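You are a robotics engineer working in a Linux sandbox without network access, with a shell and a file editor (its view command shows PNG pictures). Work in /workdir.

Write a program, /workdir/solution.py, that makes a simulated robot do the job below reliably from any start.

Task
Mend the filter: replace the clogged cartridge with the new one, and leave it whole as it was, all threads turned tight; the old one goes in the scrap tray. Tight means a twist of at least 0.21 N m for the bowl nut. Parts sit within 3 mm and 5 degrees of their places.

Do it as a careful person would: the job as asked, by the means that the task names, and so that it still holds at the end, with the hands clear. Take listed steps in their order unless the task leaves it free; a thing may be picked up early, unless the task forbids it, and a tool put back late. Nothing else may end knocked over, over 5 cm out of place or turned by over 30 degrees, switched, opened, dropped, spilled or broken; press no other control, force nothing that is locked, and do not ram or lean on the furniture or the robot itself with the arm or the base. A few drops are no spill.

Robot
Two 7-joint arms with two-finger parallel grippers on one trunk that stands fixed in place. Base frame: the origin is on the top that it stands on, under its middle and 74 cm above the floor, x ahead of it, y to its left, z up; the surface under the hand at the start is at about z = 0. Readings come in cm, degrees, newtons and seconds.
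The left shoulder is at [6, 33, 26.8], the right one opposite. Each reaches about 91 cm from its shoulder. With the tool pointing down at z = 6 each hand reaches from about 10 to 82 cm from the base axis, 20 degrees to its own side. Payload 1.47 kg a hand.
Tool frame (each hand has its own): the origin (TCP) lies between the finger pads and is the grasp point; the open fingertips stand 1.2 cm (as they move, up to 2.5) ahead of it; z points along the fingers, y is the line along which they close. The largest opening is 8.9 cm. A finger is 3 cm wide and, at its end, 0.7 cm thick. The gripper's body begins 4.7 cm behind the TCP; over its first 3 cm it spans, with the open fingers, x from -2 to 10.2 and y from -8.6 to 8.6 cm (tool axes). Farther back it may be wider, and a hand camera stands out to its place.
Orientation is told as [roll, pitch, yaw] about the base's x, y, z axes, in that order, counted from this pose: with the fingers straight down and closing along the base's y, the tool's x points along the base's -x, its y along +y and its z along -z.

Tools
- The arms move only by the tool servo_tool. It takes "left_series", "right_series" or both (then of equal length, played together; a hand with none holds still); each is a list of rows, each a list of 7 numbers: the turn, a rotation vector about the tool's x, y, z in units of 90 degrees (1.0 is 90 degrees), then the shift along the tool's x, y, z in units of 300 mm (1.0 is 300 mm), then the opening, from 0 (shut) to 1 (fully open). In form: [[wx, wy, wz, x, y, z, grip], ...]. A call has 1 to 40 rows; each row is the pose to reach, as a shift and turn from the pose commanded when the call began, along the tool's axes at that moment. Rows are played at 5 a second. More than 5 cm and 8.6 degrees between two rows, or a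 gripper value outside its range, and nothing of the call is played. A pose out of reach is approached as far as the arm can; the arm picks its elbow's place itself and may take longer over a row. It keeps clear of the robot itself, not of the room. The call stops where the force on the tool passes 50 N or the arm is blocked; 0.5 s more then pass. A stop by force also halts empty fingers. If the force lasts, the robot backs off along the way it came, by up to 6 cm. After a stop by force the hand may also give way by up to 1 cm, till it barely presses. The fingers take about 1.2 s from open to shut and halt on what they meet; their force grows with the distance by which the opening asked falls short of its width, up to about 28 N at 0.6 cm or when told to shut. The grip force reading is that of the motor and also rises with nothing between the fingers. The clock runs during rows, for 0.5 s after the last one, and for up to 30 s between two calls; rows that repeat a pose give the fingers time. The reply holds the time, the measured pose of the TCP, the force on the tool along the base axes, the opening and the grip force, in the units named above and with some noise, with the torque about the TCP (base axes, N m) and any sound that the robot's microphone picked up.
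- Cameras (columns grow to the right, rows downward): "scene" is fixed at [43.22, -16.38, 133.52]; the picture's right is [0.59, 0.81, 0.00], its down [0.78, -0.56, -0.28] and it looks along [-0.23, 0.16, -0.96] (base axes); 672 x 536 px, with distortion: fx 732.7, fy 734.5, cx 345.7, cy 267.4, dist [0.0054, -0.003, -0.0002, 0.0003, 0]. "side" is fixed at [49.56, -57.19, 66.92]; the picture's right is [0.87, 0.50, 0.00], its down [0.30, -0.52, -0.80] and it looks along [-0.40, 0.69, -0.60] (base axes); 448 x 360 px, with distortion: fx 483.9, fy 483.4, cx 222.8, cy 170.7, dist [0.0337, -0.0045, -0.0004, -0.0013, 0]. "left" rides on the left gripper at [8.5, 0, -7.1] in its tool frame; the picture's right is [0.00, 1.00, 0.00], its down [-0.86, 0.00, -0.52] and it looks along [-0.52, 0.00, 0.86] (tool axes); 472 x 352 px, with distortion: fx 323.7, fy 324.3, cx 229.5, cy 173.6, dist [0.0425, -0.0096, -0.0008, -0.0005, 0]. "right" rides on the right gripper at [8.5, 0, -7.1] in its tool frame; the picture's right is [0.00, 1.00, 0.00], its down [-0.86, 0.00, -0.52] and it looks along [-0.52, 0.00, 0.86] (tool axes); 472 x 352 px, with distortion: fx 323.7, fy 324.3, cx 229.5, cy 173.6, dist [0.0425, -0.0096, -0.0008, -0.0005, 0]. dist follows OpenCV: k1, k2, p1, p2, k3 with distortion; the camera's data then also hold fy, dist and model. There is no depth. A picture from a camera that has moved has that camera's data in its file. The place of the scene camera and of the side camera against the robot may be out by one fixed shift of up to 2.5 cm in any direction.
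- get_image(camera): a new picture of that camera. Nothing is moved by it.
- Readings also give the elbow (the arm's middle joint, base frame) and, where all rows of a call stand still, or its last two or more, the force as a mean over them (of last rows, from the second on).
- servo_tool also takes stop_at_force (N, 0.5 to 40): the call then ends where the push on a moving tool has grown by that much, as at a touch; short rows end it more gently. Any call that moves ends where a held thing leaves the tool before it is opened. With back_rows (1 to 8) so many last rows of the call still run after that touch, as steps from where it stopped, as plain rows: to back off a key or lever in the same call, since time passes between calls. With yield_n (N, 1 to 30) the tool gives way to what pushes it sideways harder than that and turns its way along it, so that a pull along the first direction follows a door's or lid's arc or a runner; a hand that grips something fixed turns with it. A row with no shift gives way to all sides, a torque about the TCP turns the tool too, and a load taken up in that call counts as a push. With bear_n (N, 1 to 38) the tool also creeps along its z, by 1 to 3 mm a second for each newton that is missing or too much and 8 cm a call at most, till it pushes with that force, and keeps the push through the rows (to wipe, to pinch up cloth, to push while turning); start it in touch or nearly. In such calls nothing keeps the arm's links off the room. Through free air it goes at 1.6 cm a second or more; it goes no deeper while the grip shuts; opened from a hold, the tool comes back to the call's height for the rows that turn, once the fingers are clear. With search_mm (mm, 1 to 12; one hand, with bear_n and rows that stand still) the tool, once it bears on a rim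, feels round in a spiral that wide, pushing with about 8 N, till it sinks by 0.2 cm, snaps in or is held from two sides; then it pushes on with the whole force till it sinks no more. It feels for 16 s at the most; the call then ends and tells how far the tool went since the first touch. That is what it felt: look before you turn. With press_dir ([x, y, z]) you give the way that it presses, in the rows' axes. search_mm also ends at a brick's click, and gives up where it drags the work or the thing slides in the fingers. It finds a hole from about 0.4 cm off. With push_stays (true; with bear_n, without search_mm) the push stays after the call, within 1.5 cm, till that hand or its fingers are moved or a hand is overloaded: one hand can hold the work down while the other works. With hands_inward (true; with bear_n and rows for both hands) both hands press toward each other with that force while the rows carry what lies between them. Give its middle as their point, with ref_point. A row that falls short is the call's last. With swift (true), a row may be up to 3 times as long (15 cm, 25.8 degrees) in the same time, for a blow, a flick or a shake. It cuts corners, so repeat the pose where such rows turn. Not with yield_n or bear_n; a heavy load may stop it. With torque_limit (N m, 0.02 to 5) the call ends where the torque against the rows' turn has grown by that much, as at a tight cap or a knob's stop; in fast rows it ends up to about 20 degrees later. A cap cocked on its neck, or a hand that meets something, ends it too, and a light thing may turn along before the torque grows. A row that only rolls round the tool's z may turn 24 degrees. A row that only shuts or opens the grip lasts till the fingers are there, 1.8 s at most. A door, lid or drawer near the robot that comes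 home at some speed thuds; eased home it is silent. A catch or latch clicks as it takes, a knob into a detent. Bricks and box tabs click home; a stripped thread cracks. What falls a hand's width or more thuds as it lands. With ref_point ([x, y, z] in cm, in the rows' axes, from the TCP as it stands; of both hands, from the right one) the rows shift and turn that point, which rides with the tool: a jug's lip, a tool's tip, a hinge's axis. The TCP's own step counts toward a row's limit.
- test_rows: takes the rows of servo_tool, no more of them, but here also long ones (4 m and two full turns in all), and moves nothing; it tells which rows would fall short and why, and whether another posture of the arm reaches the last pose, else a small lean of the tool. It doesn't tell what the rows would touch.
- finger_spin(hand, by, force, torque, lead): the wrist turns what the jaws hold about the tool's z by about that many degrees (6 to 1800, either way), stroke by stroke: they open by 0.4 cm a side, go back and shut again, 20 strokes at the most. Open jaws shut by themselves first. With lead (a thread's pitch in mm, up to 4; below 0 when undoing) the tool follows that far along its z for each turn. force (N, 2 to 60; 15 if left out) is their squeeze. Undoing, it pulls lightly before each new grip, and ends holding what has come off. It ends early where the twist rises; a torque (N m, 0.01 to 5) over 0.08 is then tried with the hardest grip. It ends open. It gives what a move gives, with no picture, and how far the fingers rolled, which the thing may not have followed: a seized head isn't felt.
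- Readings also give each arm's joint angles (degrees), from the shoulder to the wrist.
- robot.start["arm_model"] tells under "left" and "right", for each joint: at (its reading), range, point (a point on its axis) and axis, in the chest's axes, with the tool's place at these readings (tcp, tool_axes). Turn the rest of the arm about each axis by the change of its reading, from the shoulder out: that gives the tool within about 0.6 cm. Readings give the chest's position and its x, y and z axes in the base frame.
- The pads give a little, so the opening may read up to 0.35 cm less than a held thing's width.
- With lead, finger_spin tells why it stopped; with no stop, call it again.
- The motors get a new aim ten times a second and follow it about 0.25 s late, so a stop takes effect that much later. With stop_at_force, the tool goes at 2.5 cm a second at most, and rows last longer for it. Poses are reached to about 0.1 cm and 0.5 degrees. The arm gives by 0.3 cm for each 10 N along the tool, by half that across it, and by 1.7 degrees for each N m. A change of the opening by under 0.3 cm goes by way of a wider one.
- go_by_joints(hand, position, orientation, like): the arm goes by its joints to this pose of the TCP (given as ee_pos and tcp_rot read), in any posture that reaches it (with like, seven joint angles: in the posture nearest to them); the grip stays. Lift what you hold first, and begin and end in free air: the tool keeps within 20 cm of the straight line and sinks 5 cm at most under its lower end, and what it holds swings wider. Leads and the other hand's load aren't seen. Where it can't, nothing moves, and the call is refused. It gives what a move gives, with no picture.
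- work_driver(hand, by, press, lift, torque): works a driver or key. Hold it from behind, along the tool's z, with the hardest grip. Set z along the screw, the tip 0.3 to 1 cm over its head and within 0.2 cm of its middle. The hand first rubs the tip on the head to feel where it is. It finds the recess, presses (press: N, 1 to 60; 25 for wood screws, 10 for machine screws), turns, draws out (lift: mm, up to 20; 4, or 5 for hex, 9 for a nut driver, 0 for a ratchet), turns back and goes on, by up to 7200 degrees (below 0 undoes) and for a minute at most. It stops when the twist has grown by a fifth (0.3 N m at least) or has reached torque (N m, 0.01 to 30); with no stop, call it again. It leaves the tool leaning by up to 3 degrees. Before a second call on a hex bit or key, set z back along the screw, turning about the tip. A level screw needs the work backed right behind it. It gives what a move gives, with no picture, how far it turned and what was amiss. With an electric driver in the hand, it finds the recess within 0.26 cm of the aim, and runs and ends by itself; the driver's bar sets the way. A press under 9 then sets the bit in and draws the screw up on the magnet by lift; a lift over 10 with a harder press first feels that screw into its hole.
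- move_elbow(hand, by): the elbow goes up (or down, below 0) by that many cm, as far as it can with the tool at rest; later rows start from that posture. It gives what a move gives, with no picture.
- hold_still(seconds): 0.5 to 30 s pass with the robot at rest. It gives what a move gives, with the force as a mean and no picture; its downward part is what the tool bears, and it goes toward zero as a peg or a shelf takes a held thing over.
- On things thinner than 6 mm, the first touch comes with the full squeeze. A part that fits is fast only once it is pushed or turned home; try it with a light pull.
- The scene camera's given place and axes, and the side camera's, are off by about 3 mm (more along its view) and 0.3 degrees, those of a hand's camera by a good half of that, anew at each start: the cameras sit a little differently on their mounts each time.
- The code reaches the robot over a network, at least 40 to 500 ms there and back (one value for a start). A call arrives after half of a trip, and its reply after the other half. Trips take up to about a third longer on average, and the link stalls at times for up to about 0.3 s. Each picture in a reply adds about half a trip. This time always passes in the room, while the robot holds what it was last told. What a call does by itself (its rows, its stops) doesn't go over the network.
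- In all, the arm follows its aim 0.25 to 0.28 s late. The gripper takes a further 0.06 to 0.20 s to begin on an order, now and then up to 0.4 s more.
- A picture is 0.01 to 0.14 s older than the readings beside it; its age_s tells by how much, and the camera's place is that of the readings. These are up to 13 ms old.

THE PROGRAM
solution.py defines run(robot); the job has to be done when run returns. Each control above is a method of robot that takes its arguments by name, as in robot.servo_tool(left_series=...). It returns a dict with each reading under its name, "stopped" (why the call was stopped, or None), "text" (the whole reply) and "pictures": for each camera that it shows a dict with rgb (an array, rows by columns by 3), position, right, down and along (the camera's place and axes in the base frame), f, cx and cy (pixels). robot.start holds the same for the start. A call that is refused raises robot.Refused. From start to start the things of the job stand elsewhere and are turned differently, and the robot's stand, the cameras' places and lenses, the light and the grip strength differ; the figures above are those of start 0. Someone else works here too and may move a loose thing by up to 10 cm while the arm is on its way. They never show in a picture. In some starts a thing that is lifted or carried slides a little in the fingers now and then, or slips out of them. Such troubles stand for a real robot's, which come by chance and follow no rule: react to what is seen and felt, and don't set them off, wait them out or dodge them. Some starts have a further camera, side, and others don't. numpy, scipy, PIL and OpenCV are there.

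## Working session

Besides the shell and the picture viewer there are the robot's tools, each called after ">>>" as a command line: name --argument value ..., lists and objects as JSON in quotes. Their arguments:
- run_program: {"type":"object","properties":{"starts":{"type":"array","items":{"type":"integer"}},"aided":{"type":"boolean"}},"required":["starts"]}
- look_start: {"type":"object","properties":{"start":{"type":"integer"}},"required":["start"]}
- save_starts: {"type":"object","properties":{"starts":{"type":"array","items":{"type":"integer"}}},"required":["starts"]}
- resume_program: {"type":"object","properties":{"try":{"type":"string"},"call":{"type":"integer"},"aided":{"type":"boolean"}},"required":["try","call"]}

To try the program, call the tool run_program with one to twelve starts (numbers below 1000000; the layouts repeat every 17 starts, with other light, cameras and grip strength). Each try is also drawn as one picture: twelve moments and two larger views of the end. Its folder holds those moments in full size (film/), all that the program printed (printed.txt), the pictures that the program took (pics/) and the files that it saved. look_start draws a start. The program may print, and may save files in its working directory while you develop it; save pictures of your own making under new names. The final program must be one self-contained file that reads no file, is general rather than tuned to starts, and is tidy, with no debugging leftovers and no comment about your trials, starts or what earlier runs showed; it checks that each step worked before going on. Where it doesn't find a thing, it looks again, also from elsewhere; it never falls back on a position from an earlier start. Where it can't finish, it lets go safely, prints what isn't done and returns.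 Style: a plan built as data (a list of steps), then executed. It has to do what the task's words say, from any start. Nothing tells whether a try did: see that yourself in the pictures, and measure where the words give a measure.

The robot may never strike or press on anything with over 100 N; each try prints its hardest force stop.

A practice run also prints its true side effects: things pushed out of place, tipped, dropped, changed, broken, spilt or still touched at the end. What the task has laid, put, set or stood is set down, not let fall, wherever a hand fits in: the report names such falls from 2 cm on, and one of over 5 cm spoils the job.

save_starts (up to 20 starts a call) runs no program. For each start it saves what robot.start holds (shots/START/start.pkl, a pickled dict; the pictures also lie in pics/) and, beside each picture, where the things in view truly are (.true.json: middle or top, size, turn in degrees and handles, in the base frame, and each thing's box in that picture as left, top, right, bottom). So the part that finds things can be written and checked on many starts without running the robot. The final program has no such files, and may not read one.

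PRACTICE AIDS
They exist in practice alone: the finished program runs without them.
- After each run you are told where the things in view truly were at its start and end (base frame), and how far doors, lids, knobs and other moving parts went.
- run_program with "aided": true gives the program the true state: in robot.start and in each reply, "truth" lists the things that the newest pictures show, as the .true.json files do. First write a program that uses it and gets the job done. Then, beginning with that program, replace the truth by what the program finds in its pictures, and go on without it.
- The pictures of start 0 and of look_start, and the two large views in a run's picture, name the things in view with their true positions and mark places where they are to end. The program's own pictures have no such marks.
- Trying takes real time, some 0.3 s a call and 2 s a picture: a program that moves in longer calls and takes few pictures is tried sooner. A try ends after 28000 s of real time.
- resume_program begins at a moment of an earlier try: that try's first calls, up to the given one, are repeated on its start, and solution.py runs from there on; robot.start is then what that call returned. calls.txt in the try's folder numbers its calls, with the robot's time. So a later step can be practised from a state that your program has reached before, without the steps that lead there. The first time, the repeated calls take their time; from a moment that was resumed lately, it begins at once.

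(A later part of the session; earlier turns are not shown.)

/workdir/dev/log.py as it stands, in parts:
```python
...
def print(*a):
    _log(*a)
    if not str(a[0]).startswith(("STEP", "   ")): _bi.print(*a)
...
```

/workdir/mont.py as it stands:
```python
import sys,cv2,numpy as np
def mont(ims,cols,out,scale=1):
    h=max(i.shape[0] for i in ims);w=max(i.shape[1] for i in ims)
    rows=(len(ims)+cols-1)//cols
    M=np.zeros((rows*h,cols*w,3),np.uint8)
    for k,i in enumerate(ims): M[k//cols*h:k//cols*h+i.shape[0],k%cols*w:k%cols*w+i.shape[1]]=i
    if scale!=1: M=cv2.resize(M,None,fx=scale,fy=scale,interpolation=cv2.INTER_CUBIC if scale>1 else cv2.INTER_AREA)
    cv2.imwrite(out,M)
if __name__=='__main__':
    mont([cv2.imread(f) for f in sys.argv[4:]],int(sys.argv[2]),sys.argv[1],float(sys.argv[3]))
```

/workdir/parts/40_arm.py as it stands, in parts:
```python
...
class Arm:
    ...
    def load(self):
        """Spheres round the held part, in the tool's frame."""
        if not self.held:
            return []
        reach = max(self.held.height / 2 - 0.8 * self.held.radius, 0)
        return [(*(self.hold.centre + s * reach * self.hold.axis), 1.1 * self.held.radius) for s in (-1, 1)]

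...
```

```bash
cd /workdir && cat parts/35_eyes.py parts/40_arm.py parts/45_holds.py
```

```text
class Eyes:
    """Takes pictures, and enters in the room what they show."""

    def __init__(self, link, room):
        self.link, self.room = link, room
        pictures = link.reading["pictures"]
        self.fixed = [camera for camera in ("scene", "side") if camera in pictures]
        self.overhead = np.array(pictures["scene"]["position"])
        self.shifts = {camera: np.zeros(3) for camera in self.fixed}
        self.mounts = {side: np.zeros(6) for side in SIDES}
        self.unaligned = set(self.fixed)
        self.tray_score = 0.0       # how well the tray has shown since it was last in doubt
        self.mistakes = []          # parts and places where a close look did not bear out a far one

    def view(self, camera):
        link = self.link
        view = View(link.call("get_image", camera=camera)["pictures"][camera])
        robot = np.vstack([MAST[MAST[:, 2] <= 80]] + [
            link.spheres(side)[:(BODY_LINK < 5).sum() if side == camera else None] for side in SIDES])
        if camera in self.fixed:
            view.origin += self.shifts[camera]
            view.cover_spheres(robot + [0, 0, 0, 0.8])
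            return view
        view.correct(self.mounts[camera])
        view.cover_spheres(robot)
        (pos, rot), width = link.tool(camera), link.read(camera, "grip_width")
        finger = np.array([(x, width / 2 + y, z) for x in (-1.55, 1.55)
                           for y, z in ((0, fingertip(width)), (0.8, fingertip(width)), (0, -4), (4, -4))])
        for flip in MIRROR.values():
            view.cover(pos + finger * flip @ rot.T)
        return view

    def survey(self, camera):
        """Looks for everything in one picture."""
        room, view = self.room, self.view(camera)
        if not room.plate or camera in self.unaligned:
            self.note_plate(camera, view)
        if room.plate:
            self.note_tray(view)
        if room.tray:
            if not room.leaflet or camera == "scene":
                score, site = find_leaflet(view, room.plate)
                room.leaflet = site if score > 0.56 else room.leaflet
            self.note_parts(view)
        return view

    def note_plate(self, camera, view):
        """Enters the filter's plate, and makes a fixed camera agree with its known place."""
        score, site = find_plate(view)
        if score > 0.52:
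            self.room.plate = self.room.plate or site
            shift = self.room.plate.origin - site.origin
            if camera in self.unaligned and norm(shift) < 5:
                self.unaligned.remove(camera)
                self.shifts[camera] += shift
                view.origin += shift

    def note_tray(self, view):
        """Enters the tray. It stands to the left of the filter, which tells the plate's two ends apart."""
        room = self.room
        score, site = find_tray(view, room.plate)
        if score > np.clip(self.tray_score, 0.6, 0.9):
            if not room.tray and room.plate.to_local(site.origin)[0] > 0:
                room.plate.yaw += 180
            room.tray, self.tray_score = site, score

    def note_parts(self, view):
        """Follows loose parts that were moved, and looks for the lost ones."""
        room = self.room
        for part, known in list(room.loose.items()):
            if view.shows(square(known.centre, 2.5, 2.5)).all() and not room.hides(known.centre, view.origin, part):
                pose = self.spot(view, part, known.centre, 11, 0.4)
                if pose and norm(pose.centre - known.centre) > 2:
                    room.loose[part] = Pose(pose.centre, pose.axis, rough=True)
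        for part, place in list(room.lost.items()):
            if pose := self.spot(view, part, place, 90, 0.5):
                room.loose[part] = Pose(pose.centre, pose.axis, rough=True)
                del room.lost[part]

    def spot(self, view, part, near, radius, enough):
        """Looks over the bench for a part, from a place outward; the farther, the better it must show."""
        room = self.room
        half = max(norm(view.origin - near) / 18, 1.8)
        tiles = square(at_height(near, part.radius), radius, 2 * half)
        tiles = tiles[(room.edge_gap(tiles) > -half) & view.shows(tiles[:, None] + square(0, half, half)).any(1)]
        for tile in tiles[np.argsort(norm(tiles - near, axis=1))]:
            quality, pose = self.best_about(view, part, tile, half)
            if quality > 0.35:
                quality, pose = max((quality, pose), self.best_about(view, part, pose.centre, 2), key=first)
                if quality > (enough if norm(pose.centre - near) < 2 else 0.5):
                    return pose
        return None

    def best_about(self, view, part, tile, half):
        """The quality and the pose of the best fit about one place: standing on either end, or lying."""
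        room = self.room
        found = scan(view, part, [room.standing(part, tile, end) for end in part.ends]
                     + [room.lying(part, tile, yaw) for yaw in range(0, 180 * len(part.ends), 10)], half)
        found = found[:len(part.ends)] + sorted(found[len(part.ends):], key=first)[-2:]
        fits = [fit(view, part, pose, (0.5, 0.15, 4)) for score, pose in found if score > 0.4]
        return max((found for found in fits if self.credible(view, part, found[1])), key=first, default=(0, None))

    def credible(self, view, part, pose):
        """Tells that a part has room there, is no picture on the leaflet, and has the right colours."""
        room, far = self.room, norm(view.origin - pose.centre) > 26
        if room.gaps(pose.centre, part) < part.radius - 1.2 or room.hides(pose.centre, view.origin, part):
            return False
        if far and any(part == wrong and norm(pose.centre - place) < 2 for wrong, place in self.mistakes):
            return False
        return room.edge_gap(pose.centre) > -2 and colours_agree(view, part, pose)

    def locate(self, side, part):
        """Takes a close look at a loose part; gives its pose, or None where it is gone."""
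        room = self.room
        known = room.loose.pop(part)
        pose = self.spot(self.view(side), part, known.centre, 4, 0.4)
        if pose:
            room.loose[part] = pose
        else:
            room.lost[part] = known.centre
            self.mistakes += [(part, known.centre)] * known.rough
        return pose

    def on_rod(self, side, part):
        """The pose of a part that is the topmost on the rod, or None."""
        view, seated = self.view(side), self.room.place_of(part).centre
        quality, pose = max((fit(view, part, Pose(seated + rise * UP, UP), (0.2, 0.4, 1)) for rise in (0, 0.7, 1.4)),
                            key=first)
        return pose if quality > 0.33 else None

    def in_hand(self, side, part, hold):
        """The pose of a held part in the tool's frame, or None; it can only have slid between the fingers."""
        view, tool = self.view(side), self.link.tool(side)
        quality, pose = fit(view, part, hold.carried(*tool), (0.5, 0.5, 8), 0.8)
        if quality < 0.6:
            guesses = [Pose(hold.centre + (x, 0, z), about("y", swing) @ hold.axis).carried(*tool)
                       for x in (-0.7, 0, 0.7) for z in (0, 0.8, 1.6) for swing in (-20, 0, 20)]
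            quality, pose = max((fit(view, part, guess, (0.5, 0.5, 8), 0.6) for guess in guesses), key=first)
        if quality < 0.3:
            return None
        if angle_between(pose.axis, tool[1] @ hold.axis) < 3.5:
            _, pose = fit(view, part, Pose(pose.centre, tool[1] @ hold.axis), (0.5, 0.5, 0.01), 0.3)
        hold = pose.seen_from(*tool)
        return Pose(hold.centre * [1, 0, 1], unit(hold.axis * [1, 0, 1]))

    def measure_nut(self, side, views):
        """Finds the filter's axis by its nut; views from several sides also give the camera's mounting error."""
        room, seen = self.room, []
        place = room.place_of(NUT)
        for view in views:
            for _, guess in scan(view, NUT, [place], 4):
                quality, pose = fit(view, NUT, guess, (1, 1, 0.1), 0.8)
                if quality > 0.6:
                    seen.append((view, view.axes @ (pose.centre - view.origin)))
        if len(seen) < 0.6 * len(views):
            raise Setback("the hand's camera does not show the bowl nut")

        def misses(unknown):
            turn, nut, rows = Rotation.from_rotvec(unknown[3:6], degrees=True), place.centre + [*unknown[6:], 0], []
            for view, point in seen:
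                expected = turn.apply(view.axes @ (nut - view.origin) - unknown[:3])
                rows += [*(unit(expected) - unit(point)) * norm(point) / 0.01, (norm(expected) - norm(point)) / 0.08]
            return np.r_[rows, unknown[:6] / [0.2, 0.2, 0.4, 0.2, 0.2, 0.2]]

        solved = least_squares(misses, np.zeros(8), loss="soft_l1").x
        shift = at_height(solved[6:], 0)
        self.mounts[side] += solved[:6]
        room.shift(shift)
        for camera in self.fixed:
            self.shifts[camera] += shift


# ---------------------------------------------------------------- planning and moving an arm

# Gaps are told for: the robot to itself, the arm to the room, the hand to things, the hand to the top.
LEAST_GAPS = np.array([1.6, 1.5, 0.0, -0.3])
TRAVEL_GAPS = np.array([3.3, 3.0, 2.0, 2.0])
EASY_GAPS = np.array([4.5, 4.5, 2.0, -0.3])
LONGEST_SWING = np.array([30, 30, 30, 30, 30, 30, 90])


@dataclass
class Stance:
    """A way of the arm to pass through a few tool poses that lie close together."""
    cost: float
    poses: list
    joints: np.ndarray


class Link:
    """The line to the robot, with its latest readings."""

    def __init__(self, robot):
        self.robot, self.reading = robot, dict(robot.start)

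    def call(self, control, **arguments):
        try:
            reply = getattr(self.robot, control)(**arguments)
        except self.robot.Refused as refusal:
            raise Refusal(f"{control} was refused: {refusal}") from None
        self.reading.update(reply)
        return reply

    def read(self, side, name):
        return np.array(self.reading[f"{side}_{name}"], float)

    def tool(self, side):
        turn = Rotation.from_euler("xyz", self.read(side, "tcp_rot"), degrees=True)
        return self.read(side, "ee_pos"), turn.as_matrix() @ DOWNWARD

    def spheres(self, side):
        centres, radii, _ = body_spheres(side, self.read(side, "joint angles"), self.read(side, "grip_width"))
        return np.c_[centres[0], radii]


class Arm:
    def __init__(self, link, room, side):
        self.link, self.room, self.side = link, room, side
        self.other_side = SIDES[1 - SIDES.index(side)]
        self.aim = self.pos, self.rot
        self.opening = min(self.width, FULL_OPENING)
        self.held = self.hold = None    # the part in the fingers, and its pose in the tool's frame
        self.span = 0.0                 # the opening at which it was gripped

    pos = property(lambda self: self.link.read(self.side, "ee_pos"))
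    rot = property(lambda self: self.link.tool(self.side)[1])
    joints = property(lambda self: self.link.read(self.side, "joint angles"))
    width = property(lambda self: float(self.link.read(self.side, "grip_width")))
    force = property(lambda self: self.link.read(self.side, "wrist_force"))
    twist = property(lambda self: self.link.read(self.side, "ft_torque")[2])

    def load(self):
        """Spheres round the held part, in the tool's frame."""
        if not self.held:
            return []
        reach = max(self.held.height / 2 - 0.8 * self.held.radius, 0)
        return [(*(self.hold.centre + s * reach * self.hold.axis), 1.1 * self.held.radius) for s in (-1, 1)]

    def gaps(self, joints, width, load=(), ignore=None, alone=False):
        """The four gaps of each posture; alone counts only the column of the other arm."""
        centres, radii, links = body_spheres(self.side, joints, width, load)
        other = self.link.spheres(self.other_side)
        other = np.vstack([other[:(BODY_LINK < 2).sum()] if alone else other, MAST])
        own = own_gap(centres, radii, links)
        centres, radii, hand = centres[:, links >= 2], radii[links >= 2], links[links >= 2] == TOOL
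        room, top = self.room.gaps(centres, ignore) - radii, centres[..., 2] - radii
        return np.column_stack([np.minimum(own, sphere_gaps(centres, radii, other).min(1) + 0.5),
                                np.minimum(room, top)[:, ~hand].min(1),
                                room[:, hand].min(1), top[:, hand].min(1)])

    def stance(self, choices, width, ignore=None, spin=0, alone=False):
        """The easiest of the choices (lists of tool poses), with room to roll both ways by spin; or None."""
        joints = np.concatenate([np.stack([postures(self.side, *pose) for pose in poses], 1) for poses in choices])
        choice = np.repeat(np.arange(len(choices)), len(joints) // len(choices))
        if spin:
            rolls = np.outer(np.linspace(-spin, spin, 6), np.eye(7)[6])
            joints = np.concatenate([joints, joints[:, -1:] + rolls], 1)
        slack = joint_slack(joints).min(1)
        fit = (slack > 6).all(1) & (np.ptp(joints[..., :6], axis=1) < 90).all(1)
        joints, choice, slack = joints[fit], choice[fit], slack[fit]
        if not len(joints):
            return None
        elbow_axis = link_frames(self.side, joints[:, -1])[0][:, 3, 2, 1]
        cost = (4 * elbow_axis ** 2 + 1.5 * (1 - np.cos(np.radians(joints[:, -1, [2, 4]]))).sum(1)
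                + (np.maximum(1 - slack / [30, 25, 30, 15, 30, 25, 70], 0) ** 2).sum(1) * 4
                + norm(joints[:, 0] - self.joints, axis=1) / 250)
        best = None
        for batch in np.array_split(np.argsort(cost), 1 + len(cost) // 50):
            if best and cost[batch[0]] >= best.cost:
                break
            gaps = self.gaps(joints[batch].reshape(-1, 7), width, (), ignore, alone)
            gaps = gaps.reshape(len(batch), -1, 4).min(1)
            total = cost[batch] + np.maximum(EASY_GAPS - gaps, 0) ** 2 @ [0.6, 0.2, 1.0, 0]
            total[(gaps < LEAST_GAPS).any(1)] = np.inf
            k = total.argmin()
            if total[k] < (best.cost if best else np.inf):
                best = Stance(total[k], choices[choice[batch[k]]], joints[batch[k]])
        return best

    def waypoints(self, start, goal):
        """Postures for a route to pass through: over its ends, between them, and scattered."""
        rng = np.random.default_rng(0)
        nodes = []
        for share in (0, 0.25, 0.5, 0.75, 1):
            between = start + share * (goal - start)
            pos, rot = tool_pose(self.side, between)
            outward = unit(at_height(pos - SHOULDER * MIRROR[self.side], 0))
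            for rise in (0, 3, 6, 10, 15, 21, 28, 36):
                for out in (0, 6, 14):
                    found = postures(self.side, pos + rise * UP + out * outward, rot, 5)
                    away = np.nan_to_num(norm(found - between, axis=1), nan=np.inf)
                    if away.min() < np.inf and rise + out:
                        nodes += [np.r_[found[away.argmin(), :6], roll] for roll in {start[6], goal[6], between[6]}]
        for spread in (15, 30, 50):
            nodes += list(start + rng.random((120, 7)) * (goal - start) + rng.normal(0, spread, (120, 7)))
        nodes = np.array(nodes)
        return nodes[(joint_slack(nodes) > 5).all(1)]

    def route(self, goal):
        """Postures that lead to the goal along clear straight lines in joint space; or None."""
        start, load = self.joints, self.load()
        ends = np.array([start, goal])
        end_gaps = self.gaps(ends, self.width, load)
        upright = max(0.0, link_frames(self.side, ends)[0][:, TOOL, 2, 2].max() + 0.15)

        def clear(joints):
            away = cdist(joints, ends, "chebyshev")[..., None]
            need = np.minimum(TRAVEL_GAPS, (end_gaps - 0.4 + 0.03 * away).min(1))
            level = link_frames(self.side, joints)[0][:, TOOL, 2, 2] < upright
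            return (self.gaps(joints, self.width, load) >= need).all(1) & level

        def passable(a, b):
            line = np.linspace(a, b, 3 + int(np.abs(b - a).max() / 2))
            return clear(line[2::5]).all() and clear(line).all()

        if passable(start, goal):
            return [start, goal]
        nodes = self.waypoints(start, goal)
        nodes = np.vstack([ends, nodes[clear(nodes)]])
        lengths = cdist(nodes, nodes, w=[1, 1.5, 0.7, 1, 0.5, 0.5, 0.2])
        queue, parent = [(0.0, 0.0, 0, 0)], {}
        for _ in range(20000):
            if not queue or 1 in parent:
                break
            _, length, node, before = heapq.heappop(queue)
            if node in parent or (node and not passable(nodes[before], nodes[node])):
                continue
            parent[node] = before
            for k in set(range(len(nodes))) - set(parent):
                so_far = length + lengths[node, k] + 5
                heapq.heappush(queue, (so_far + 1.3 * lengths[k, 1], so_far, k, node))
        if 1 not in parent:
            return None
        path = [1]
        while path[-1]:
            path.append(parent[path[-1]])
        return list(nodes[path[::-1]])

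    def follow(self, path):
        """Goes along a route in short pieces, which leave the robot no room for detours of its own."""
        for start, goal in zip(path, path[1:]):
            stops = np.linspace(start, goal, 2 + int((np.abs(goal - start) / LONGEST_SWING).max()))
            for a, b in zip(stops, stops[1:]):
                self.swing(a, b)

    def swing(self, start, goal):
        pos, rot = tool_pose(self.side, goal)
        angles = Rotation.from_matrix(rot @ DOWNWARD).as_euler("xyz", degrees=True)
        try:
            stopped = self.moved(self.link.call("go_by_joints", hand=self.side, position=pos.tolist(),
                                                orientation=angles.tolist(), like=goal.tolist()), pos, rot)
        except Refusal:
            if np.abs(goal - start).max() > 8:
                return self.follow([start, (start + goal) / 2, goal])
            stopped = self.line(pos, rot)
        if stopped:
            raise Setback(f"the {self.side} arm was stopped on its way")

    def moved(self, reply, pos, rot):
        """Keeps track of the aim and the held part after a move; tells whether it was stopped."""
        short = "out of reach" in reply["text"]
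        self.aim = (self.pos, self.rot) if reply["stopped"] or short else (pos, rot)
        if self.held and (self.width < self.span - 0.5 or self.link.read(self.side, "finger_force") < 5):
            part, self.held = self.held, None
            raise Setback(f"the {part.name} slipped out of the fingers")
        if short and norm(self.pos - pos) > 0.3:
            raise Setback(f"the {self.side} arm fell short")
        return bool(reply["stopped"])

    def play(self, poses, **options):
        """Plays tool poses (position, rotation, opening) as rows; tells whether they were stopped."""
        pos, rot = self.aim
        rows = [[*(Rotation.from_matrix(rot.T @ r).as_rotvec(degrees=True) / 90).tolist(),
                 *(rot.T @ (p - pos) / 30).tolist(), float(opening / FULL_OPENING)] for p, r, opening in poses]
        reply = self.link.call("servo_tool", **{f"{self.side}_series": rows}, **options)
        self.opening = poses[-1][2]
        return self.moved(reply, *poses[-1][:2])

    def line(self, pos, rot=None, step=2.0, turn=6.0, **options):
        """Moves the tool straight to a pose, by so much a row; tells whether it was stopped."""
        start, start_rot = self.aim
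        swing = Rotation.from_matrix(start_rot.T @ (start_rot if rot is None else rot)).as_rotvec()
        count = int(np.clip(np.ceil(max(norm(pos - start) / step, np.degrees(norm(swing)) / turn)), 1, 40))
        return self.play([(start + (pos - start) * share, start_rot @ Rotation.from_rotvec(swing * share).as_matrix(),
                           self.opening) for share in np.arange(1, count + 1) / count], **options)

    def shift(self, by, **options):
        return self.line(self.aim[0] + by, **options)

    def settle(self, pos, rot=None, within=0.05):
        """Goes to a pose close by and trims away what the joints' play leaves over."""
        self.line(pos, rot, step=0.6, stop_at_force=8)
        for _ in range(4):
            miss = pos - self.pos
            if norm(miss * [1, 1, 0.4]) < within or norm(miss) > 0.6:
                break
            self.shift(0.7 * miss)

    def open_to(self, opening):
        if opening:
            self.held = None
        self.play([(*self.aim, opening)])


# ---------------------------------------------------------------- ways to hold a part

LEANS = np.array(sorted(range(-35, 61, 5), key=abs))    # of the tool from upright; above 0 its camera rises
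FINGER_WIDTH = 3.0


def leaning(yaw, lean):
    return pointing_down(yaw) @ about("y", lean)


def square_hold(part, end=1):
    return Pose(part.grip * UP, -end * UP)


def flat_hold(part, axis):
    """For a lying part, with its axis along the tool's x or y."""
    width = part.height if axis == "y" else 2 * part.radius
    return Pose((fingertip(width) - 1) * UP, np.eye(3)["xy".index(axis)])


def slanted_hold(part, lean, end=1):
    """A hold in which the fingers stay over the top both when the part stands and when it lies."""
    sine, cosine = np.abs(heading(lean)[1::-1])
    inset = np.clip((part.height / 2 - 0.6) / sine, FINGER_WIDTH - (part.radius - 0.2) / cosine, FINGER_WIDTH / 2)
    entry = np.array([np.sign(lean) * (inset - FINGER_WIDTH / 2), 0, fingertip(2 * part.radius)])
    upward = about("y", -lean) @ -UP
    return Pose(entry + min(part.height / 2 - 0.25 - inset * sine, 1.2) * upward, end * upward)


def holds_for(part, pose):
    """Groups of holds for a loose part; those that bring it nearer to standing upright come first."""
    if pose.end == 1:
        return [[square_hold(part)], [slanted_hold(part, lean) for lean in (35, -30, 55)]]
    leans = (60,) if part == NUT and pose.end else (57, -33)
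    slanted = [slanted_hold(part, lean, pose.end or 1) for lean in leans]
    if pose.end:
        return [slanted, [Pose(square_hold(part).centre + 0.1 * UP, UP)]]
    flat = [[flat_hold(part, axis)] for axis in "xy"]
    return [*flat, slanted] if part == OLD else [slanted, *flat]


def grip_width(part, hold):
    return part.height if abs(hold.axis[1]) > 0.7 else 2 * part.radius


def opening_for(part, hold):
    return grip_width(part, hold) + 2.1


def is_square(hold):
    return angle_between(hold.axis, -UP) < 15 and abs(hold.centre[0]) < 1.1


def tool_poses(hold, pose, step=15):
    """Poses of the tool, with the fingers closing level, that give a held part this pose."""
    poses = []
    for yaw in range(0, 360, step):
        rots = leaning(yaw, LEANS)
        rot = rots[np.round(rots @ hold.axis @ pose.axis, 3).argmax()]
        if angle_between(rot @ hold.axis, pose.axis) < 12:
            rot = tipping(rot @ hold.axis, pose.axis) @ rot
            poses.append((pose.centre - rot @ hold.centre, rot))
    return poses


def reaching(poses, rise=7.0):
    """Choices for a stance: the tool drawn back along its fingers, lifted, and at each of the poses."""
    return [[(pos - rise * rot[:, 2], rot), (pos + rise * UP, rot), (pos, rot)] for pos, rot in poses]
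```

```bash
cd /workdir && cat parts/50_job.py; cat build.sh dev/log.py lg.sh; cat dev/drop.py
```

```text
# ---------------------------------------------------------------- the job

FOLDS = [(-45, 120), (-30, 90), (-30, 120), (-15, 90)]      # joints 2 and 4 of a waiting arm
SPIN_OPENING = 4.2
TIGHT, SNUG = 0.21, 0.31    # N m: the least twist that is asked for, and the twist that is aimed at


def from_above(point, *heights, step=15):
    """Choices for a stance: the tool points down over a point, turned any way."""
    return [[(at_height(point, z), pointing_down(yaw)) for z in heights] for yaw in range(0, 360, step)]


def over_rod(part):
    """The TCP's height where a held part is well clear of the rod."""
    return ROD_TOP + 2.5 + part.height / 2 + part.grip


class Job:
    def __init__(self, robot):
        self.link, self.room = Link(robot), Room()
        self.eyes = Eyes(self.link, self.room)
        self.arms = [Arm(self.link, self.room, side) for side in SIDES]
        self.fitter = self.nut_stance = self.spin = None

    def other(self, arm):
        return self.arms[arm is self.arms[0]]

    # ---- getting about

    def park(self, arm, busy):
        """Folds an arm away from the busy spheres and from what the scene camera has to see."""
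        roll = np.clip(arm.joints[6], -90, 90)
        options = np.array([arm.joints] + [[q1, q2, 0, q4, 0, 180 - q2 - q4, roll]
                                           for q1 in range(-165, 166, 15) for q2, q4 in FOLDS])
        centres, radii, links = body_spheres(arm.side, options, arm.width)
        centres, radii = centres[:, links >= 2], radii[links >= 2]
        crowding = np.maximum(12 - sphere_gaps(centres, radii, busy).min(1), 0)
        cost = 0.1 * crowding ** 2 + 0.5 * crowding + norm(options - arm.joints, axis=1) / 150
        for place in self.room.places():
            sight = np.c_[np.linspace(place, self.eyes.overhead, 30), np.linspace(7, 1, 30)]
            cost += np.clip(-sphere_gaps(centres, radii, sight).min(1) / 4, 0, 1.5)
        cost[1:] += 1 + 100 * (arm.gaps(options[1:], arm.width) < TRAVEL_GAPS + 1.5).any(1)
        cost[0] += 3 * (arm.pos[2] < 25)
        for k in np.argsort(cost)[:4]:
            path = arm.route(options[k]) if k else [arm.joints]
            if path:
                return arm.follow(path)

    def go(self, arm, stance):
        """Takes an arm to the first pose of a stance, with the other arm out of the way."""
        sweep = np.vstack([np.linspace(arm.joints, stance.joints[0], 5), stance.joints[1:]])
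        centres, radii, _ = body_spheres(arm.side, sweep, FULL_OPENING)
        self.park(self.other(arm), np.c_[centres.reshape(-1, 3), np.tile(radii, len(sweep))])
        path = arm.route(stance.joints[0])
        if not path:
            raise Setback(f"no clear way for the {arm.side} arm")
        arm.follow(path)

    def free_spot(self, part, arms):
        """A bare place near the filter that these arms reach."""
        room = self.room
        grid = room.plate.to_base(np.mgrid[-40:41:2, -30:41:2, 0:1].reshape(3, -1).T)
        feet = np.vstack([self.link.spheres(side)[:(BODY_LINK < 2).sum()] for side in SIDES] + [MAST])
        space = np.minimum.reduce([room.gaps(grid + 2 * UP, part if part in room.loose else None), room.edge_gap(grid) - 4,
                                   sphere_gaps(grid[None], 0, feet)[0] - 2])
        hidden = self.eyes.hidden_from_above(grid, feet)
        cost = norm(grid - room.plate.origin, axis=1) / 8 + 0.15 * np.maximum(11 - space, 0) ** 2 + 2 * hidden
        cost[(space < 6) | room.plate.covers(grid, PLATE_HALF + part.radius + 2.5)] = np.inf
        best, least = None, np.inf
        while cost.min() + len(arms) < least:
            spot = grid[cost.argmin()]
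            z = part.height / 2 + part.grip
            stances = [arm.stance(from_above(spot, z + 7, z, step=30), part.opening, part, alone=True) for arm in arms]
            total = cost.min() + sum(stance.cost if stance else np.inf for stance in stances)
            if total < least:
                best, least = spot, total
            cost[norm(grid - spot, axis=1) < 5] = np.inf
        if best is None:
            raise Setback(f"no free place for the {part.name}")
        return best

    # ---- looking

    def outlooks(self, around):
        """Yields cameras to look through, and moves the arms between them for new views."""
        yield from self.eyes.fixed
        yield from SIDES

    def survey(self):
        room = self.room
        for camera in self.outlooks(None):
            self.eyes.survey(camera)
            if room.plate and room.tray and NEW in room.loose:
                return
        raise Setback("they were not all seen")

    def find(self, part):
        for camera in self.outlooks(None):
            self.eyes.survey(camera)
            if part in self.room.loose:
                return self.room.loose[part]
        raise Setback(f"the {part.name} was not found")

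    def measure_filter(self):
        """Chooses the arm for the filter, and finds the filter's axis with the camera on it."""
        room, options = self.room, []
        grasp = room.place_of(NUT).centre + NUT.grip * UP
        errands = [(NEW, room.loose[NEW]), (OLD, room.standing(OLD, room.tray.origin))]
        for arm in self.arms:
            stances = [self.grasp_stance(arm, *errand) for errand in errands]
            detours = sum(min(stance.cost, 5) if stance else 5 for stance in stances) / 2
            for spin in (75, 45):
                stance = arm.stance(from_above(grasp, over_rod(NUT), grasp[2], step=10), NUT.opening, NUT, spin, True)
                if stance:
                    options.append((stance.cost + detours - spin / 20, spin, arm, stance))
        if not options:
            raise Setback("no arm reaches it")
        _, self.spin, self.fitter, self.nut_stance = min(options, key=lambda option: option[0])
        arm = self.fitter
        arm.open_to(FULL_OPENING)
        self.go(arm, self.nut_stance)
        views = [self.eyes.view(arm.side)]
        for angle in (-self.spin, 0, self.spin):
            for sideways in (-2, 2):
                rot = self.wrist_at(angle)
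                arm.line(grasp + 2 * UP + sideways * rot[:, 1], rot)
                views.append(self.eyes.view(arm.side))
        arm.line(grasp + 4 * UP)
        self.eyes.calibrate(views)

    # ---- taking and putting

    def grip(self, arm, part, pose):
        arm.open_to(0)
        if not -0.45 < arm.width - 2 * part.radius < 0.25:
            arm.open_to(part.opening)
            raise Setback(f"the fingers missed the {part.name}")
        arm.held, arm.hold, arm.span = part, pose.seen_from(arm.pos, arm.rot), arm.width
        self.room.loose.pop(part, None)

    def check_hold(self, arm):
        arm.hold = self.eyes.in_hand(arm.side, arm.held, arm.hold)

    def pull_out(self, part):
        """Draws the topmost part of the filter off the rod."""
        arm, place = self.fitter, self.room.place_of(part)
        grasp = place.centre + part.grip * UP
        stance = arm.stance(from_above(grasp, over_rod(part), grasp[2]), part.opening, part, alone=True)
        if not stance:
            raise Setback(f"the {part.name} is out of reach")
        arm.open_to(part.opening)
        self.go(arm, stance)
        self.eyes.locate(arm.side, part, place)
        arm.line(grasp + 5 * UP)
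        if arm.line(grasp, step=0.5, stop_at_force=6):
            raise Setback(f"the fingers met something on their way to the {part.name}")
        self.grip(arm, part, place)
        self.lift_off(arm)

    def lift_off(self, arm):
        part = arm.held
        if arm.line(at_height(arm.aim[0], over_rod(part)), step=0.5, stop_at_force=15):
            raise Setback(f"the {part.name} does not come off")
        self.room.fitted.discard(part)
        self.check_hold(arm)

    def grasp_stance(self, arm, part, pose):
        z = pose.centre[2] + part.grip
        return arm.stance(from_above(pose.centre, z + 7, z), part.opening, part, alone=True)

    def pick_up(self, arm, part, stance):
        """Takes a loose part; gives up early where it is no longer under the hand."""
        arm.open_to(part.opening)
        self.go(arm, stance)
        planned = self.room.loose[part]
        for height in (3.2, 0):
            pose = self.eyes.locate(arm.side, part, self.room.loose.pop(part))
            if not pose:
                return
            self.room.loose[part] = pose
            if norm(pose.centre - planned.centre) > 1.5:
                return
            grasp = stance.poses[1][0] + pose.centre - planned.centre
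            if arm.line(grasp + height * UP, step=0.5, stop_at_force=5):
                raise Setback(f"the fingers met something on their way to the {part.name}")
        self.eyes.locate(arm.side, part, pose)
        self.grip(arm, part, pose)
        arm.shift(5 * UP, step=1)
        self.check_hold(arm)

    def fetch(self, part, arm):
        """Gets a part into this hand, by way of the other hand where it is out of reach."""
        other = self.other(arm)
        for _ in range(8):
            if arm.held == part:
                return
            if other.held == part:
                self.set_down(other, self.free_spot(part, self.arms))
            elif part in self.room.fitted:
                self.pull_out(part)
            else:
                pose = self.find(part)
                options = [(stance.cost + 5 * (taker is other), taker, stance) for taker in self.arms
                           if (stance := self.grasp_stance(taker, part, pose))]
                if not options:
                    raise Setback(f"the {part.name} is out of reach")
                _, taker, stance = min(options, key=lambda option: option[0])
                self.pick_up(taker, part, stance)
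        raise Setback(f"the {part.name} could not be picked up")

    def set_down(self, arm, spot):
        part = arm.held
        rest = Pose(at_height(spot, self.room.floor_at(spot) + part.height / 2), UP)
        stance = self.grasp_stance(arm, part, rest)
        if not stance:
            raise Setback(f"the place for the {part.name} is out of reach")
        self.go(arm, stance)
        self.check_hold(arm)
        self.eyes.survey("scene")
        down = rest.centre - arm.aim[1] @ arm.hold.centre
        if arm.line(down + 0.7 * UP, step=0.5, stop_at_force=4):
            raise Setback(f"something is in the way of the {part.name}")
        arm.line(down - 0.4 * UP, step=0.12, stop_at_force=2.5)
        self.room.loose[part] = rest
        arm.open_to(part.opening)
        arm.shift(7 * UP, step=1.2)
        self.eyes.locate(arm.side, part, rest)

    def set_aside(self, part):
        self.fetch(part, self.fitter)
        self.set_down(self.fitter, self.free_spot(part, [self.fitter]))

    def scrap(self, part):
        self.eyes.survey("scene")
        rest = Pose(at_height(self.room.tray.origin, TRAY_FLOOR + part.height / 2), UP)
        arm = self.fitter if self.grasp_stance(self.fitter, part, rest) else self.other(self.fitter)
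        self.fetch(part, arm)
        self.set_down(arm, self.room.tray.origin)

    def fit(self, part):
        """Lowers a part over the rod to where it rests."""
        arm, place = self.fitter, self.room.place_of(part)
        self.fetch(part, arm)
        foot = THREAD_START if part == NUT else part.seat
        rest = at_height(place.centre, foot + part.height / 2)
        stance = self.nut_stance if part == NUT else arm.stance(
            from_above(rest, over_rod(part), rest[2] + part.grip), part.opening, part, alone=True)
        if not stance:
            raise Setback("the filter is out of reach")
        self.go(arm, stance)
        self.check_hold(arm)
        down = rest - arm.aim[1] @ arm.hold.centre
        arm.settle(down + (ROD_TOP + 0.5 - foot) * UP)
        self.check_hold(arm)
        if not arm.line(down + 1.2 * UP, step=0.4, stop_at_force=4):
            arm.line(down - 0.4 * UP, step=0.12, stop_at_force=3)
        if arm.pos[2] > down[2] + 0.25:
            arm.line(at_height(down, over_rod(part)), step=0.5, stop_at_force=15)
            raise Setback(f"the {part.name} did not go home")
        self.room.fitted.add(part)
        self.check_hold(arm)
        if part != NUT:
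            arm.open_to(part.opening)
            arm.line(at_height(down, ROD_TOP + 5), step=1.2)
            self.eyes.locate(arm.side, part, place)

    # ---- the thread

    def wrist_at(self, angle):
        """The tool's rotation over the nut, turned clockwise by an angle from the middle of its range."""
        return self.nut_stance.poses[1][1] @ about("z", angle)

    def wrist_angle(self):
        return Rotation.from_matrix(self.wrist_at(0).T @ self.fitter.aim[1]).as_rotvec(degrees=True)[2]

    def grip_nut(self, foot, angle):
        arm, pose = self.fitter, Pose(at_height(self.room.plate.origin, foot + NUT.height / 2), UP)
        arm.open_to(NUT.opening)
        arm.line(arm.aim[0], self.wrist_at(angle), turn=22)
        arm.settle(pose.centre + NUT.grip * UP)
        self.grip(arm, NUT, pose)

    def unscrew(self):
        arm, foot, rise = self.fitter, NUT.seat, THREAD_PITCH * self.spin / 180
        while foot < THREAD_START + 0.4:
            self.grip_nut(foot, self.spin)
            arm.line(arm.aim[0] + rise * UP, self.wrist_at(-self.spin), turn=22)
            foot += rise
            if not arm.shift(0.5 * UP, step=0.12, stop_at_force=3):
                return self.lift_off(arm)
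        raise Setback("it does not come off its thread")

    def tighten(self):
        arm, foot, sink = self.fitter, THREAD_START, THREAD_PITCH * self.spin / 180
        while not arm.line(arm.aim[0] - sink * UP, self.wrist_at(self.spin), turn=12, torque_limit=0.12):
            foot -= sink
            if foot < NUT.seat - 0.4:
                raise Setback("it does not take its thread")
            self.grip_nut(max(foot, NUT.seat), -self.spin)
        self.grip_nut(NUT.seat, (self.wrist_angle() + self.spin) % 30 - self.spin)
        for _ in range(20):
            arm.play([(arm.aim[0], self.wrist_at(self.wrist_angle() + 3), 0)] * 5)
            if arm.twist > SNUG:
                break
        else:
            raise Setback("the twist did not rise")
        arm.open_to(NUT.opening)
        arm.shift(5 * UP, step=1)
        self.eyes.locate(arm.side, NUT, self.room.place_of(NUT))

    def stand_clear(self):
        for arm in self.arms:
            self.park(arm, np.array([[*self.room.plate.origin, 15]]))
        self.eyes.survey("scene")


PLAN = [
    ("find the filter, the tray and the new cartridge", Job.survey),
    ("measure where the filter stands", Job.measure_filter),
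    ("unscrew the bowl nut", Job.unscrew),
    ("set the bowl nut aside", Job.set_aside, NUT),
    ("set the bowl aside", Job.set_aside, BOWL),
    ("put the clogged cartridge in the scrap tray", Job.scrap, OLD),
    ("fit the new cartridge", Job.fit, NEW),
    ("fit the bowl", Job.fit, BOWL),
    ("set the bowl nut on its thread", Job.fit, NUT),
    ("turn the bowl nut tight", Job.tighten),
    ("take the hands clear", Job.stand_clear),
]


def run(robot):
    job = Job(robot)
    for title, action, *arguments in PLAN:
        print("STEP", title)
        action(job, *arguments)
#!/bin/bash
cd /workdir
case $1 in
 stub) cat parts/00* parts/10* parts/20* dev/stub.py parts/40* parts/50* dev/log.py $2 > solution.py;;
 log) cat parts/*.py dev/log.py $2 > solution.py;;
 final) cat parts/*.py > solution.py;;
esac
python3 dev/lint.py $([ $1 = final ] && echo all) && wc -l solution.py


# ---- development logging
import pickle as _pk, time as _tm, traceback as _tb
np.set_printoptions(precision=2, suppress=True, linewidth=200)
TRUTH = {}
_LOG = open("log.txt", "w", buffering=1)
import builtins as _bi
def _log(*a): _bi.print(*a, file=_LOG)
def print(*a):
    _log(*a)
    if not str(a[0]).startswith(("STEP", "   ")): _bi.print(*a)
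_N = [0]
_call0, _run0 = Link.call, run
def _truth(reply):
    out = []
    for t in reply.get("truth") or []:
        old = TRUTH.get(t["name"])
        if old and (old.get("centre", old.get("top")) != t.get("centre", t.get("top")) or old.get("tilt") != t.get("tilt") or old["yaw"] != t["yaw"]):
            out.append(f'{t["name"][:6]}{t.get("centre", t.get("top"))} y{t["yaw"]:.0f} t{t.get("tilt")}')
        TRUTH[t["name"]] = t
    return " ".join(out)
def _call(self, control, **kw):
    cpu = _tm.process_time() - _N[1]
    try: r = _call0(self, control, **kw)
    except Refusal as e:
        _log("REFUSED", e, np.round(kw.get("like", [])), str(kw)[:300] if control != "go_by_joints" else ""); raise
    _N[0] += 1
    tr = _truth(r)
    if control == "get_image":
        p = dict(r["pictures"][kw["camera"]]); p["rgb"] = cv2.imencode(".png", p["rgb"])[1]
        who = [f.name for f in _tb.extract_stack()[-6:-1]]
        _pk.dump(dict(pic=p, camera=kw["camera"], reading={k: v for k, v in self.reading.items() if k not in ("pictures", "arm_model", "truth")}, truth=dict(TRUTH), who=who), open(f'v{_N[0]:04d}_{kw["camera"]}.pkl', "wb"))
        _log(f'{_N[0]} {r.get("clock")} image {kw["camera"]} {tr}' + (f' cpu {cpu:.1f}' if cpu > 1 else ''))
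    else:
        s = kw.get("hand") or ("left" if "left_series" in kw else "right" if "right_series" in kw else _N[2]); _N[2] = s
        g = lambda n: r.get(f"{s}_{n}")
        ex = " | ".join(l for l in r["text"].split("\n") if not l.startswith(("left_", "right_", "chest", "clock", "left joints", "right joints")))
        opts = {k: v for k, v in kw.items() if not k.endswith("series") and k not in ("hand", "position", "orientation", "like")}
        q = ""
        if control == "go_by_joints": q = f'q{np.round(g("joint angles")).astype(int).tolist()} dq {np.abs(np.subtract(g("joint angles"), kw["like"])).max():.0f}'
        _log(f'{_N[0]} {r.get("clock")} {control[:5]} {s[0]} {g("ee_pos")} {g("tcp_rot")} F{g("wrist_force")} T{g("ft_torque")[2]} w{g("grip_width")}/{g("finger_force")} {q} {opts or ""} {"STOP" if r["stopped"] else ""} {ex[:150]} {tr}' + (f' cpu {cpu:.1f}' if cpu > 1 else ''))
    _N[1] = _tm.process_time()
    return r
Link.call = _call
def run(robot):
    _N[:] = [0, _tm.process_time(), "left"]
    _truth(robot.start)
    try: _run0(robot)
    except Exception as e:
        _log(_tb.format_exc()); print("CRASH", repr(e)[:200])
#!/bin/bash
# lg.sh run start : compact log
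grep -vE '^\s+(File|~|\^|raise|self\.|action|try|return|arm\.|if )|^Traceback|^$' runs/$1_start$2/log.txt | sed -E "s/stopped in row ([0-9]+) \((left|right) hand\): the (force|torque)[^;]*;[^|]*(measured one|tool got|is now[a-z ]*)?/row\1 /; s/\{'stop_at_force': ([0-9.]+)\}/sf\1/; s/, /,/g; s/ +/ /g"
def drop_all(job):
    rng = np.random.default_rng(int(job.eyes.overhead[2] * 100) + int(job.link.reading["clock"] * 10))
    for part in (BOWL, NUT, NEW, OLD):
        try:
            job.eyes.pose = lambda p: Pose(at_height(TRUTH[p.name]["centre"], np.mean(TRUTH[p.name]["foot_top_z"])), UP)
            arm = job.fitter; job.fetch(part, arm)
            spot = job.free_spot(part, [arm]); tilt = rng.choice([25, 60, 115, 115])
            st = arm.stance([[(at_height(spot, 10), about("z", y) @ about("y", s * tilt) @ DOWNWARD)] for y in range(0, 360, 20) for s in (-1, 1)], arm.width + 2, part, 0, True)
            if not st: st = arm.stance([[(at_height(spot, 12), about("z", y) @ about("y", 50) @ DOWNWARD)] for y in range(0, 360, 20)], arm.width + 2, part, 0, True)
            job.go(arm, st); job.eyes.view(arm.side); arm.open_to(8.9); job.link.call("hold_still", seconds=2); job.eyes.view(arm.side)
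            photograph(part); t = TRUTH[part.name]
            print("DROP", part.name, tilt, "moved", round(norm(t["centre"][:2] - spot[:2]), 1), "tilt", t["tilt"])
            job.room.loose[part] = Pose(np.array(t["centre"]), UP)
        except Setback as e:
            print("SETBACK", part.name, e)
            for a in job.arms:
                if a.held: a.open_to(8.9)
            try: photograph(part)
            except Setback: pass
PLAN[6:] = [("drop", drop_all)]
```

```bash
cd /workdir && cat dev/data.py; cat dev/lint.py; ls runs | tail -30; cat dev/after.py
```

```text
import glob,pickle,cv2,json,numpy as np,sys
sys.path.insert(0,'/workdir')
from mont import mont
def load(f):
    d=pickle.load(open(f,'rb'));d['pic']['rgb']=cv2.imdecode(d['pic']['rgb'],1);d['f']=f;return d
def proj(p,X):
    c=(np.array(X,float)-p['position'])@np.array([p['right'],p['down'],p['along']]).T
    return np.array([p['f']*c[0]/c[2]+p['cx'],p['f']*c[1]/c[2]+p['cy']]),c[2]
def crop(p,X,half=5,size=240,im=None):
    uv,z=proj(p,X);s=size/2/(half*p['f']/z)
    return cv2.warpAffine((p['rgb'][...,::-1] if im is None else im).copy(),np.array([[s,0,size/2-s*uv[0]],[0,s,size/2-s*uv[1]]]),(size,size),flags=cv2.INTER_CUBIC)
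import os,time
for _f in sorted(glob.glob('/workdir/parts/*.py')): exec(compile(open(_f).read(),_f,'exec'))
np.set_printoptions(precision=2,suppress=True,linewidth=200)
PARTS=(NUT,BOWL,OLD,NEW)
def tool(d,s=None):
    s=s or d['camera'];r=d['reading']
    return np.array(r[s+'_ee_pos']),Rotation.from_euler('xyz',r[s+'_tcp_rot'],degrees=True).as_matrix()@DOWNWARD
def mkview(d):
    v=View(d['pic']);r=d['reading'];sp=[MAST[:-3]]
    for s in SIDES:
        c,rad,l=body_spheres(s,r[s+'_joint angles'],r[s+'_grip_width']);sp.append(np.c_[c[0],rad][(l<5)|(s!=d['camera'])])
    v.cover_spheres(np.vstack(sp)+[0,0,0,0 if d['camera'] in SIDES else 1])
    if d['camera'] in SIDES:
        p,R=tool(d);w=r[d['camera']+'_grip_width']
        for sg in(-1,1): v.cover(p+np.array([(x,sg*(w/2+y),z) for x in(-1.6,1.6) for y,z in((0,fingertip(w)+.1),(.8,fingertip(w)+.1),(0,-4),(4,-4))])@R.T)
    return v
def draw(v,part,pose,half=None,size=300,txt='',at=None):
    X=pose.centre if at is None else at;half=half or part.radius*1.2+part.height*.35
    uv=v.project(X);s=size/2/(half*v.focal[0]/v.depth(X));o=size/2-s*uv
    cl=(v.free>v.depth(X))[...,None]*1.;im=(255*(v.rgb[...,::-1]/255)**.7*(.75+.25*cl)+(1-cl)*[40,0,0]).astype(np.uint8)
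    im=cv2.warpAffine(im,np.array([[s,0,o[0]],[0,s,o[1]]]),(size,size),flags=cv2.INTER_CUBIC)
    if pose:
        P,A,T=outline(part,pose,v.origin)
        for q,t in zip(v.project(P)*s+o,T): cv2.circle(im,tuple(np.clip(q*16,-1e6,1e6).astype(int).tolist()),16,(0,255,0) if t else (0,255,255),-1,cv2.LINE_AA,4)
    for k,l in enumerate(txt.split('\n')): cv2.putText(im,l,(3,14+14*k),0,.45,(255,0,255),1,cv2.LINE_AA)
    return im
def tpose(d,part):
    t=d['truth'][part.name]
    return Pose(at_height(t['centre'],t['foot_top_z'][0]+part.height/2 if t['tilt']<3 else t['centre'][2]),UP if t['tilt']<90 else -UP)

def shot(n,cam):
    s=pickle.load(open(f'shots/{n}/start.pkl','rb'))
    if cam not in s['pictures']: return None
    th={t['name']:t for f in glob.glob(f'shots/{n}/pics/*.true.json') for t in json.load(open(f))['things']}
    return dict(pic=s['pictures'][cam],camera=cam,reading=s,truth=th,who=[],f=f'{n}/{cam}')
SHOTS=sorted(map(int,os.listdir('/workdir/shots')))

class FakeLink(Link):
    def __init__(s,d): s.d=d;s.reading=dict(d['reading']);s.reading['pictures']={'scene':d['pic'],'side':d['pic']}
    def call(s,c,camera): return {'pictures':{camera:s.d['pic']}}
def true_room(d):
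    th=d['truth'];room=Room();room.fitted=set()
    T=th['scrap'];room.tray=Site(at_height(T['top'],0),T['yaw']);room.plate=Site(room.tray.to_base([22,-1,0]),T['yaw'])
    for part in PARTS:
        t=th.get(part.name)
        if not t: continue
        if norm((t['centre']-room.plate.origin)[:2])<1 and t['foot_top_z'][0]<11.7: room.fitted.add(part)
        elif t['foot_top_z'][0]<.7: room.loose[part]=Pose(np.array(t['centre'],float),UP)
    L=th.get('vacuum filter leaflet')
    if L: room.leaflet=Site(at_height(L['centre'], 0) - about('z', L['yaw']) @ [0, 9.65, 0], L['yaw'])
    return room
import ast,symtable,builtins,sys,re
src=open('/workdir/solution.py').read();top=symtable.symtable(src,'s','exec')
known={s.get_name() for s in top.get_symbols() if s.is_assigned() or s.is_imported() or s.is_namespace()}|set(dir(builtins))|{'JOB'}
used=set()
def walk(t):
    for s in t.get_symbols():
        if s.is_referenced() and (s.is_global()):
            used.add(s.get_name())
            if s.get_name() not in known: print('UNDEFINED',s.get_name(),'in',t.get_name())
        if t.get_type()=='function' and s.is_local() and not s.is_referenced() and not s.is_parameter() and s.get_name()!='_' and not any(s.get_name() in [x.get_name() for x in c.get_symbols()] for c in t.get_children()) and len(sys.argv)>1: print('unused local',s.get_name(),t.get_name())
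    for c in t.get_children(): walk(c)
walk(top)
tree=ast.parse(src)
defs={n.name for n in ast.walk(tree) if isinstance(n,ast.FunctionDef)}|{n.attr for n in ast.walk(tree) if isinstance(n,ast.Attribute) and isinstance(n.ctx,ast.Store)}|{n.id for n in ast.walk(tree) if isinstance(n,ast.Name) and isinstance(n.ctx,ast.Store)}
attrs=set()
for n in ast.walk(tree):
    if isinstance(n,ast.Attribute) and isinstance(n.ctx,ast.Load):
        attrs.add(n.attr)
        v=n.value;nm=v.id if isinstance(v,ast.Name) else v.attr if isinstance(v,ast.Attribute) else ''
        if nm in('self','arm','room','eyes','link','view','job','Job','fitter','other','part','pose','stance','hold') and n.attr not in defs: print('NO ATTR',nm,n.attr,n.lineno)
if len(sys.argv)>1:
    print('unused',[k for k in known-set(dir(builtins))-used-{'run','JOB'}],[n.name for n in ast.walk(tree) if isinstance(n,ast.FunctionDef) and len(re.findall(r'\b'+n.name+r'\b',src))<2 and n.name[0]!='_'])
    print('long',[i+1 for i,l in enumerate(src.split('\n')) if len(l)>120])
011_start1
012_start1
013_start1
014_start0
014_start1
014_start12
014_start3
014_start4
014_start7
015_start0
016_start12
017_start4
019_start0
019_start10
019_start12
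019_start2
019_start3
019_start4
019_start5
019_start7
019_start8
019_start9
020_start22
020_start23
020_start24
020_start27
020_start30
020_start32
020_start35
020_start36
_init0 = Job.__init__
def _init(self, robot):
    global JOB
    JOB = self; _init0(self, robot)
Job.__init__ = _init
def photograph(part):
    job = JOB
    job.link.call("hold_still", seconds=3)
    for c in job.eyes.fixed: job.eyes.view(c)
    c = np.array(TRUTH[part.name]["centre"]); job.room.loose.pop(part, None)
    for z in (28, 19, 13):
        for yaws in (range(0, 120, 15), range(180, 300, 15)):
            opts = [(st.cost, a, st) for a in job.arms if (st := a.stance([[(at_height(c, z), pointing_down(y))] for y in yaws], 8.9, None, 0, True))]
            if opts:
                _, a, st = min(opts, key=lambda o: o[0]); a.open_to(8.9); job.go(a, st); job.eyes.view(a.side)
    for a in job.arms: job.park(a, np.array([[*c, 15]]))
    for c in job.eyes.fixed: job.eyes.view(c)
def _run0(robot):
    job = Job(robot)
    for title, action, *arguments in PLAN:
        print("STEP", title)
        for k in range(4):
            try:
                action(job, *arguments); break
            except Setback as e:
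                print("SETBACK", title, e)
                if "slipped" not in str(e): raise
                part = next(p for p in (NUT, BOWL, OLD, NEW) if p.name in str(e))
                job.link.call("hold_still", seconds=3); job.eyes.view("scene"); job.eyes.view(job.fitter.side)
                t = TRUTH[part.name]; print("FELL", t)
                for a in job.arms:
                    if a.pos[2] < 20: a.open_to(8.9); a.line(at_height(a.aim[0], 20))
                if norm(np.array(t["centre"][:2]) - job.room.plate.origin[:2]) < 1: job.room.fitted.add(part)
                else:
                    job.room.fitted.discard(part); photograph(part)
    print("DONE")
```

View /workdir/start0/pics/000_scene.png

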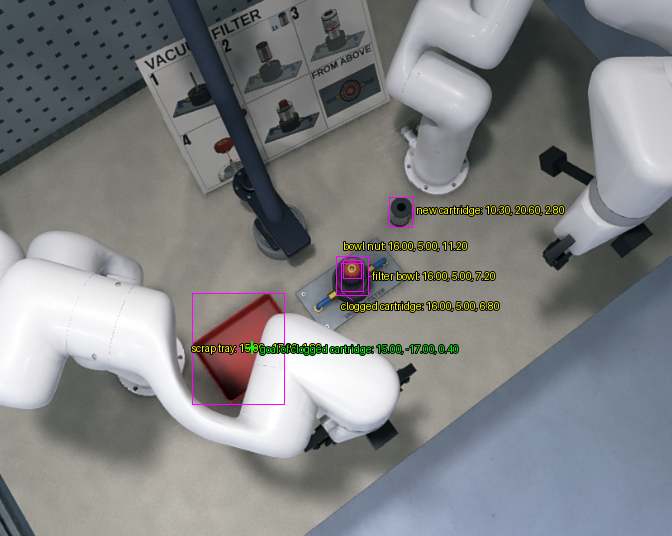

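View /workdir/start0/pics/000_side.png

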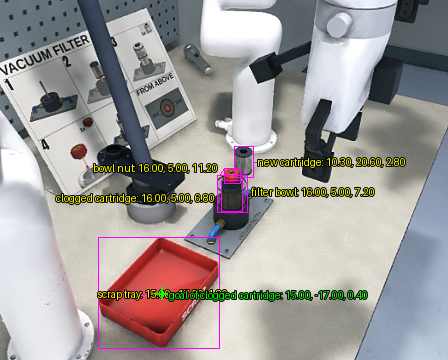

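```bash
cd /workdir && python3 - <<'E'
import glob,json,collections
c=collections.Counter()
for f in glob.glob('shots/*/pics/*.true.json'):
    for t in json.load(open(f))['things']: c[t['name']]+=1
print(c)
E
python3 mont.py v/all.png 4 0.62 $(for i in 0 1 2 3 4 5 6 7 8 9 10 11 12 13 14 16; do ls shots/$i/pics/*scene.png; done)
```

```text
Counter({'new cartridge': 144, 'filter bowl': 144, 'bowl nut': 144, 'clogged cartridge': 144, 'scrap': 144, 'vacuum filter leaflet': 104, 'scrap tray': 92, 'torch': 8, 'box of nitrile gloves': 4})
```

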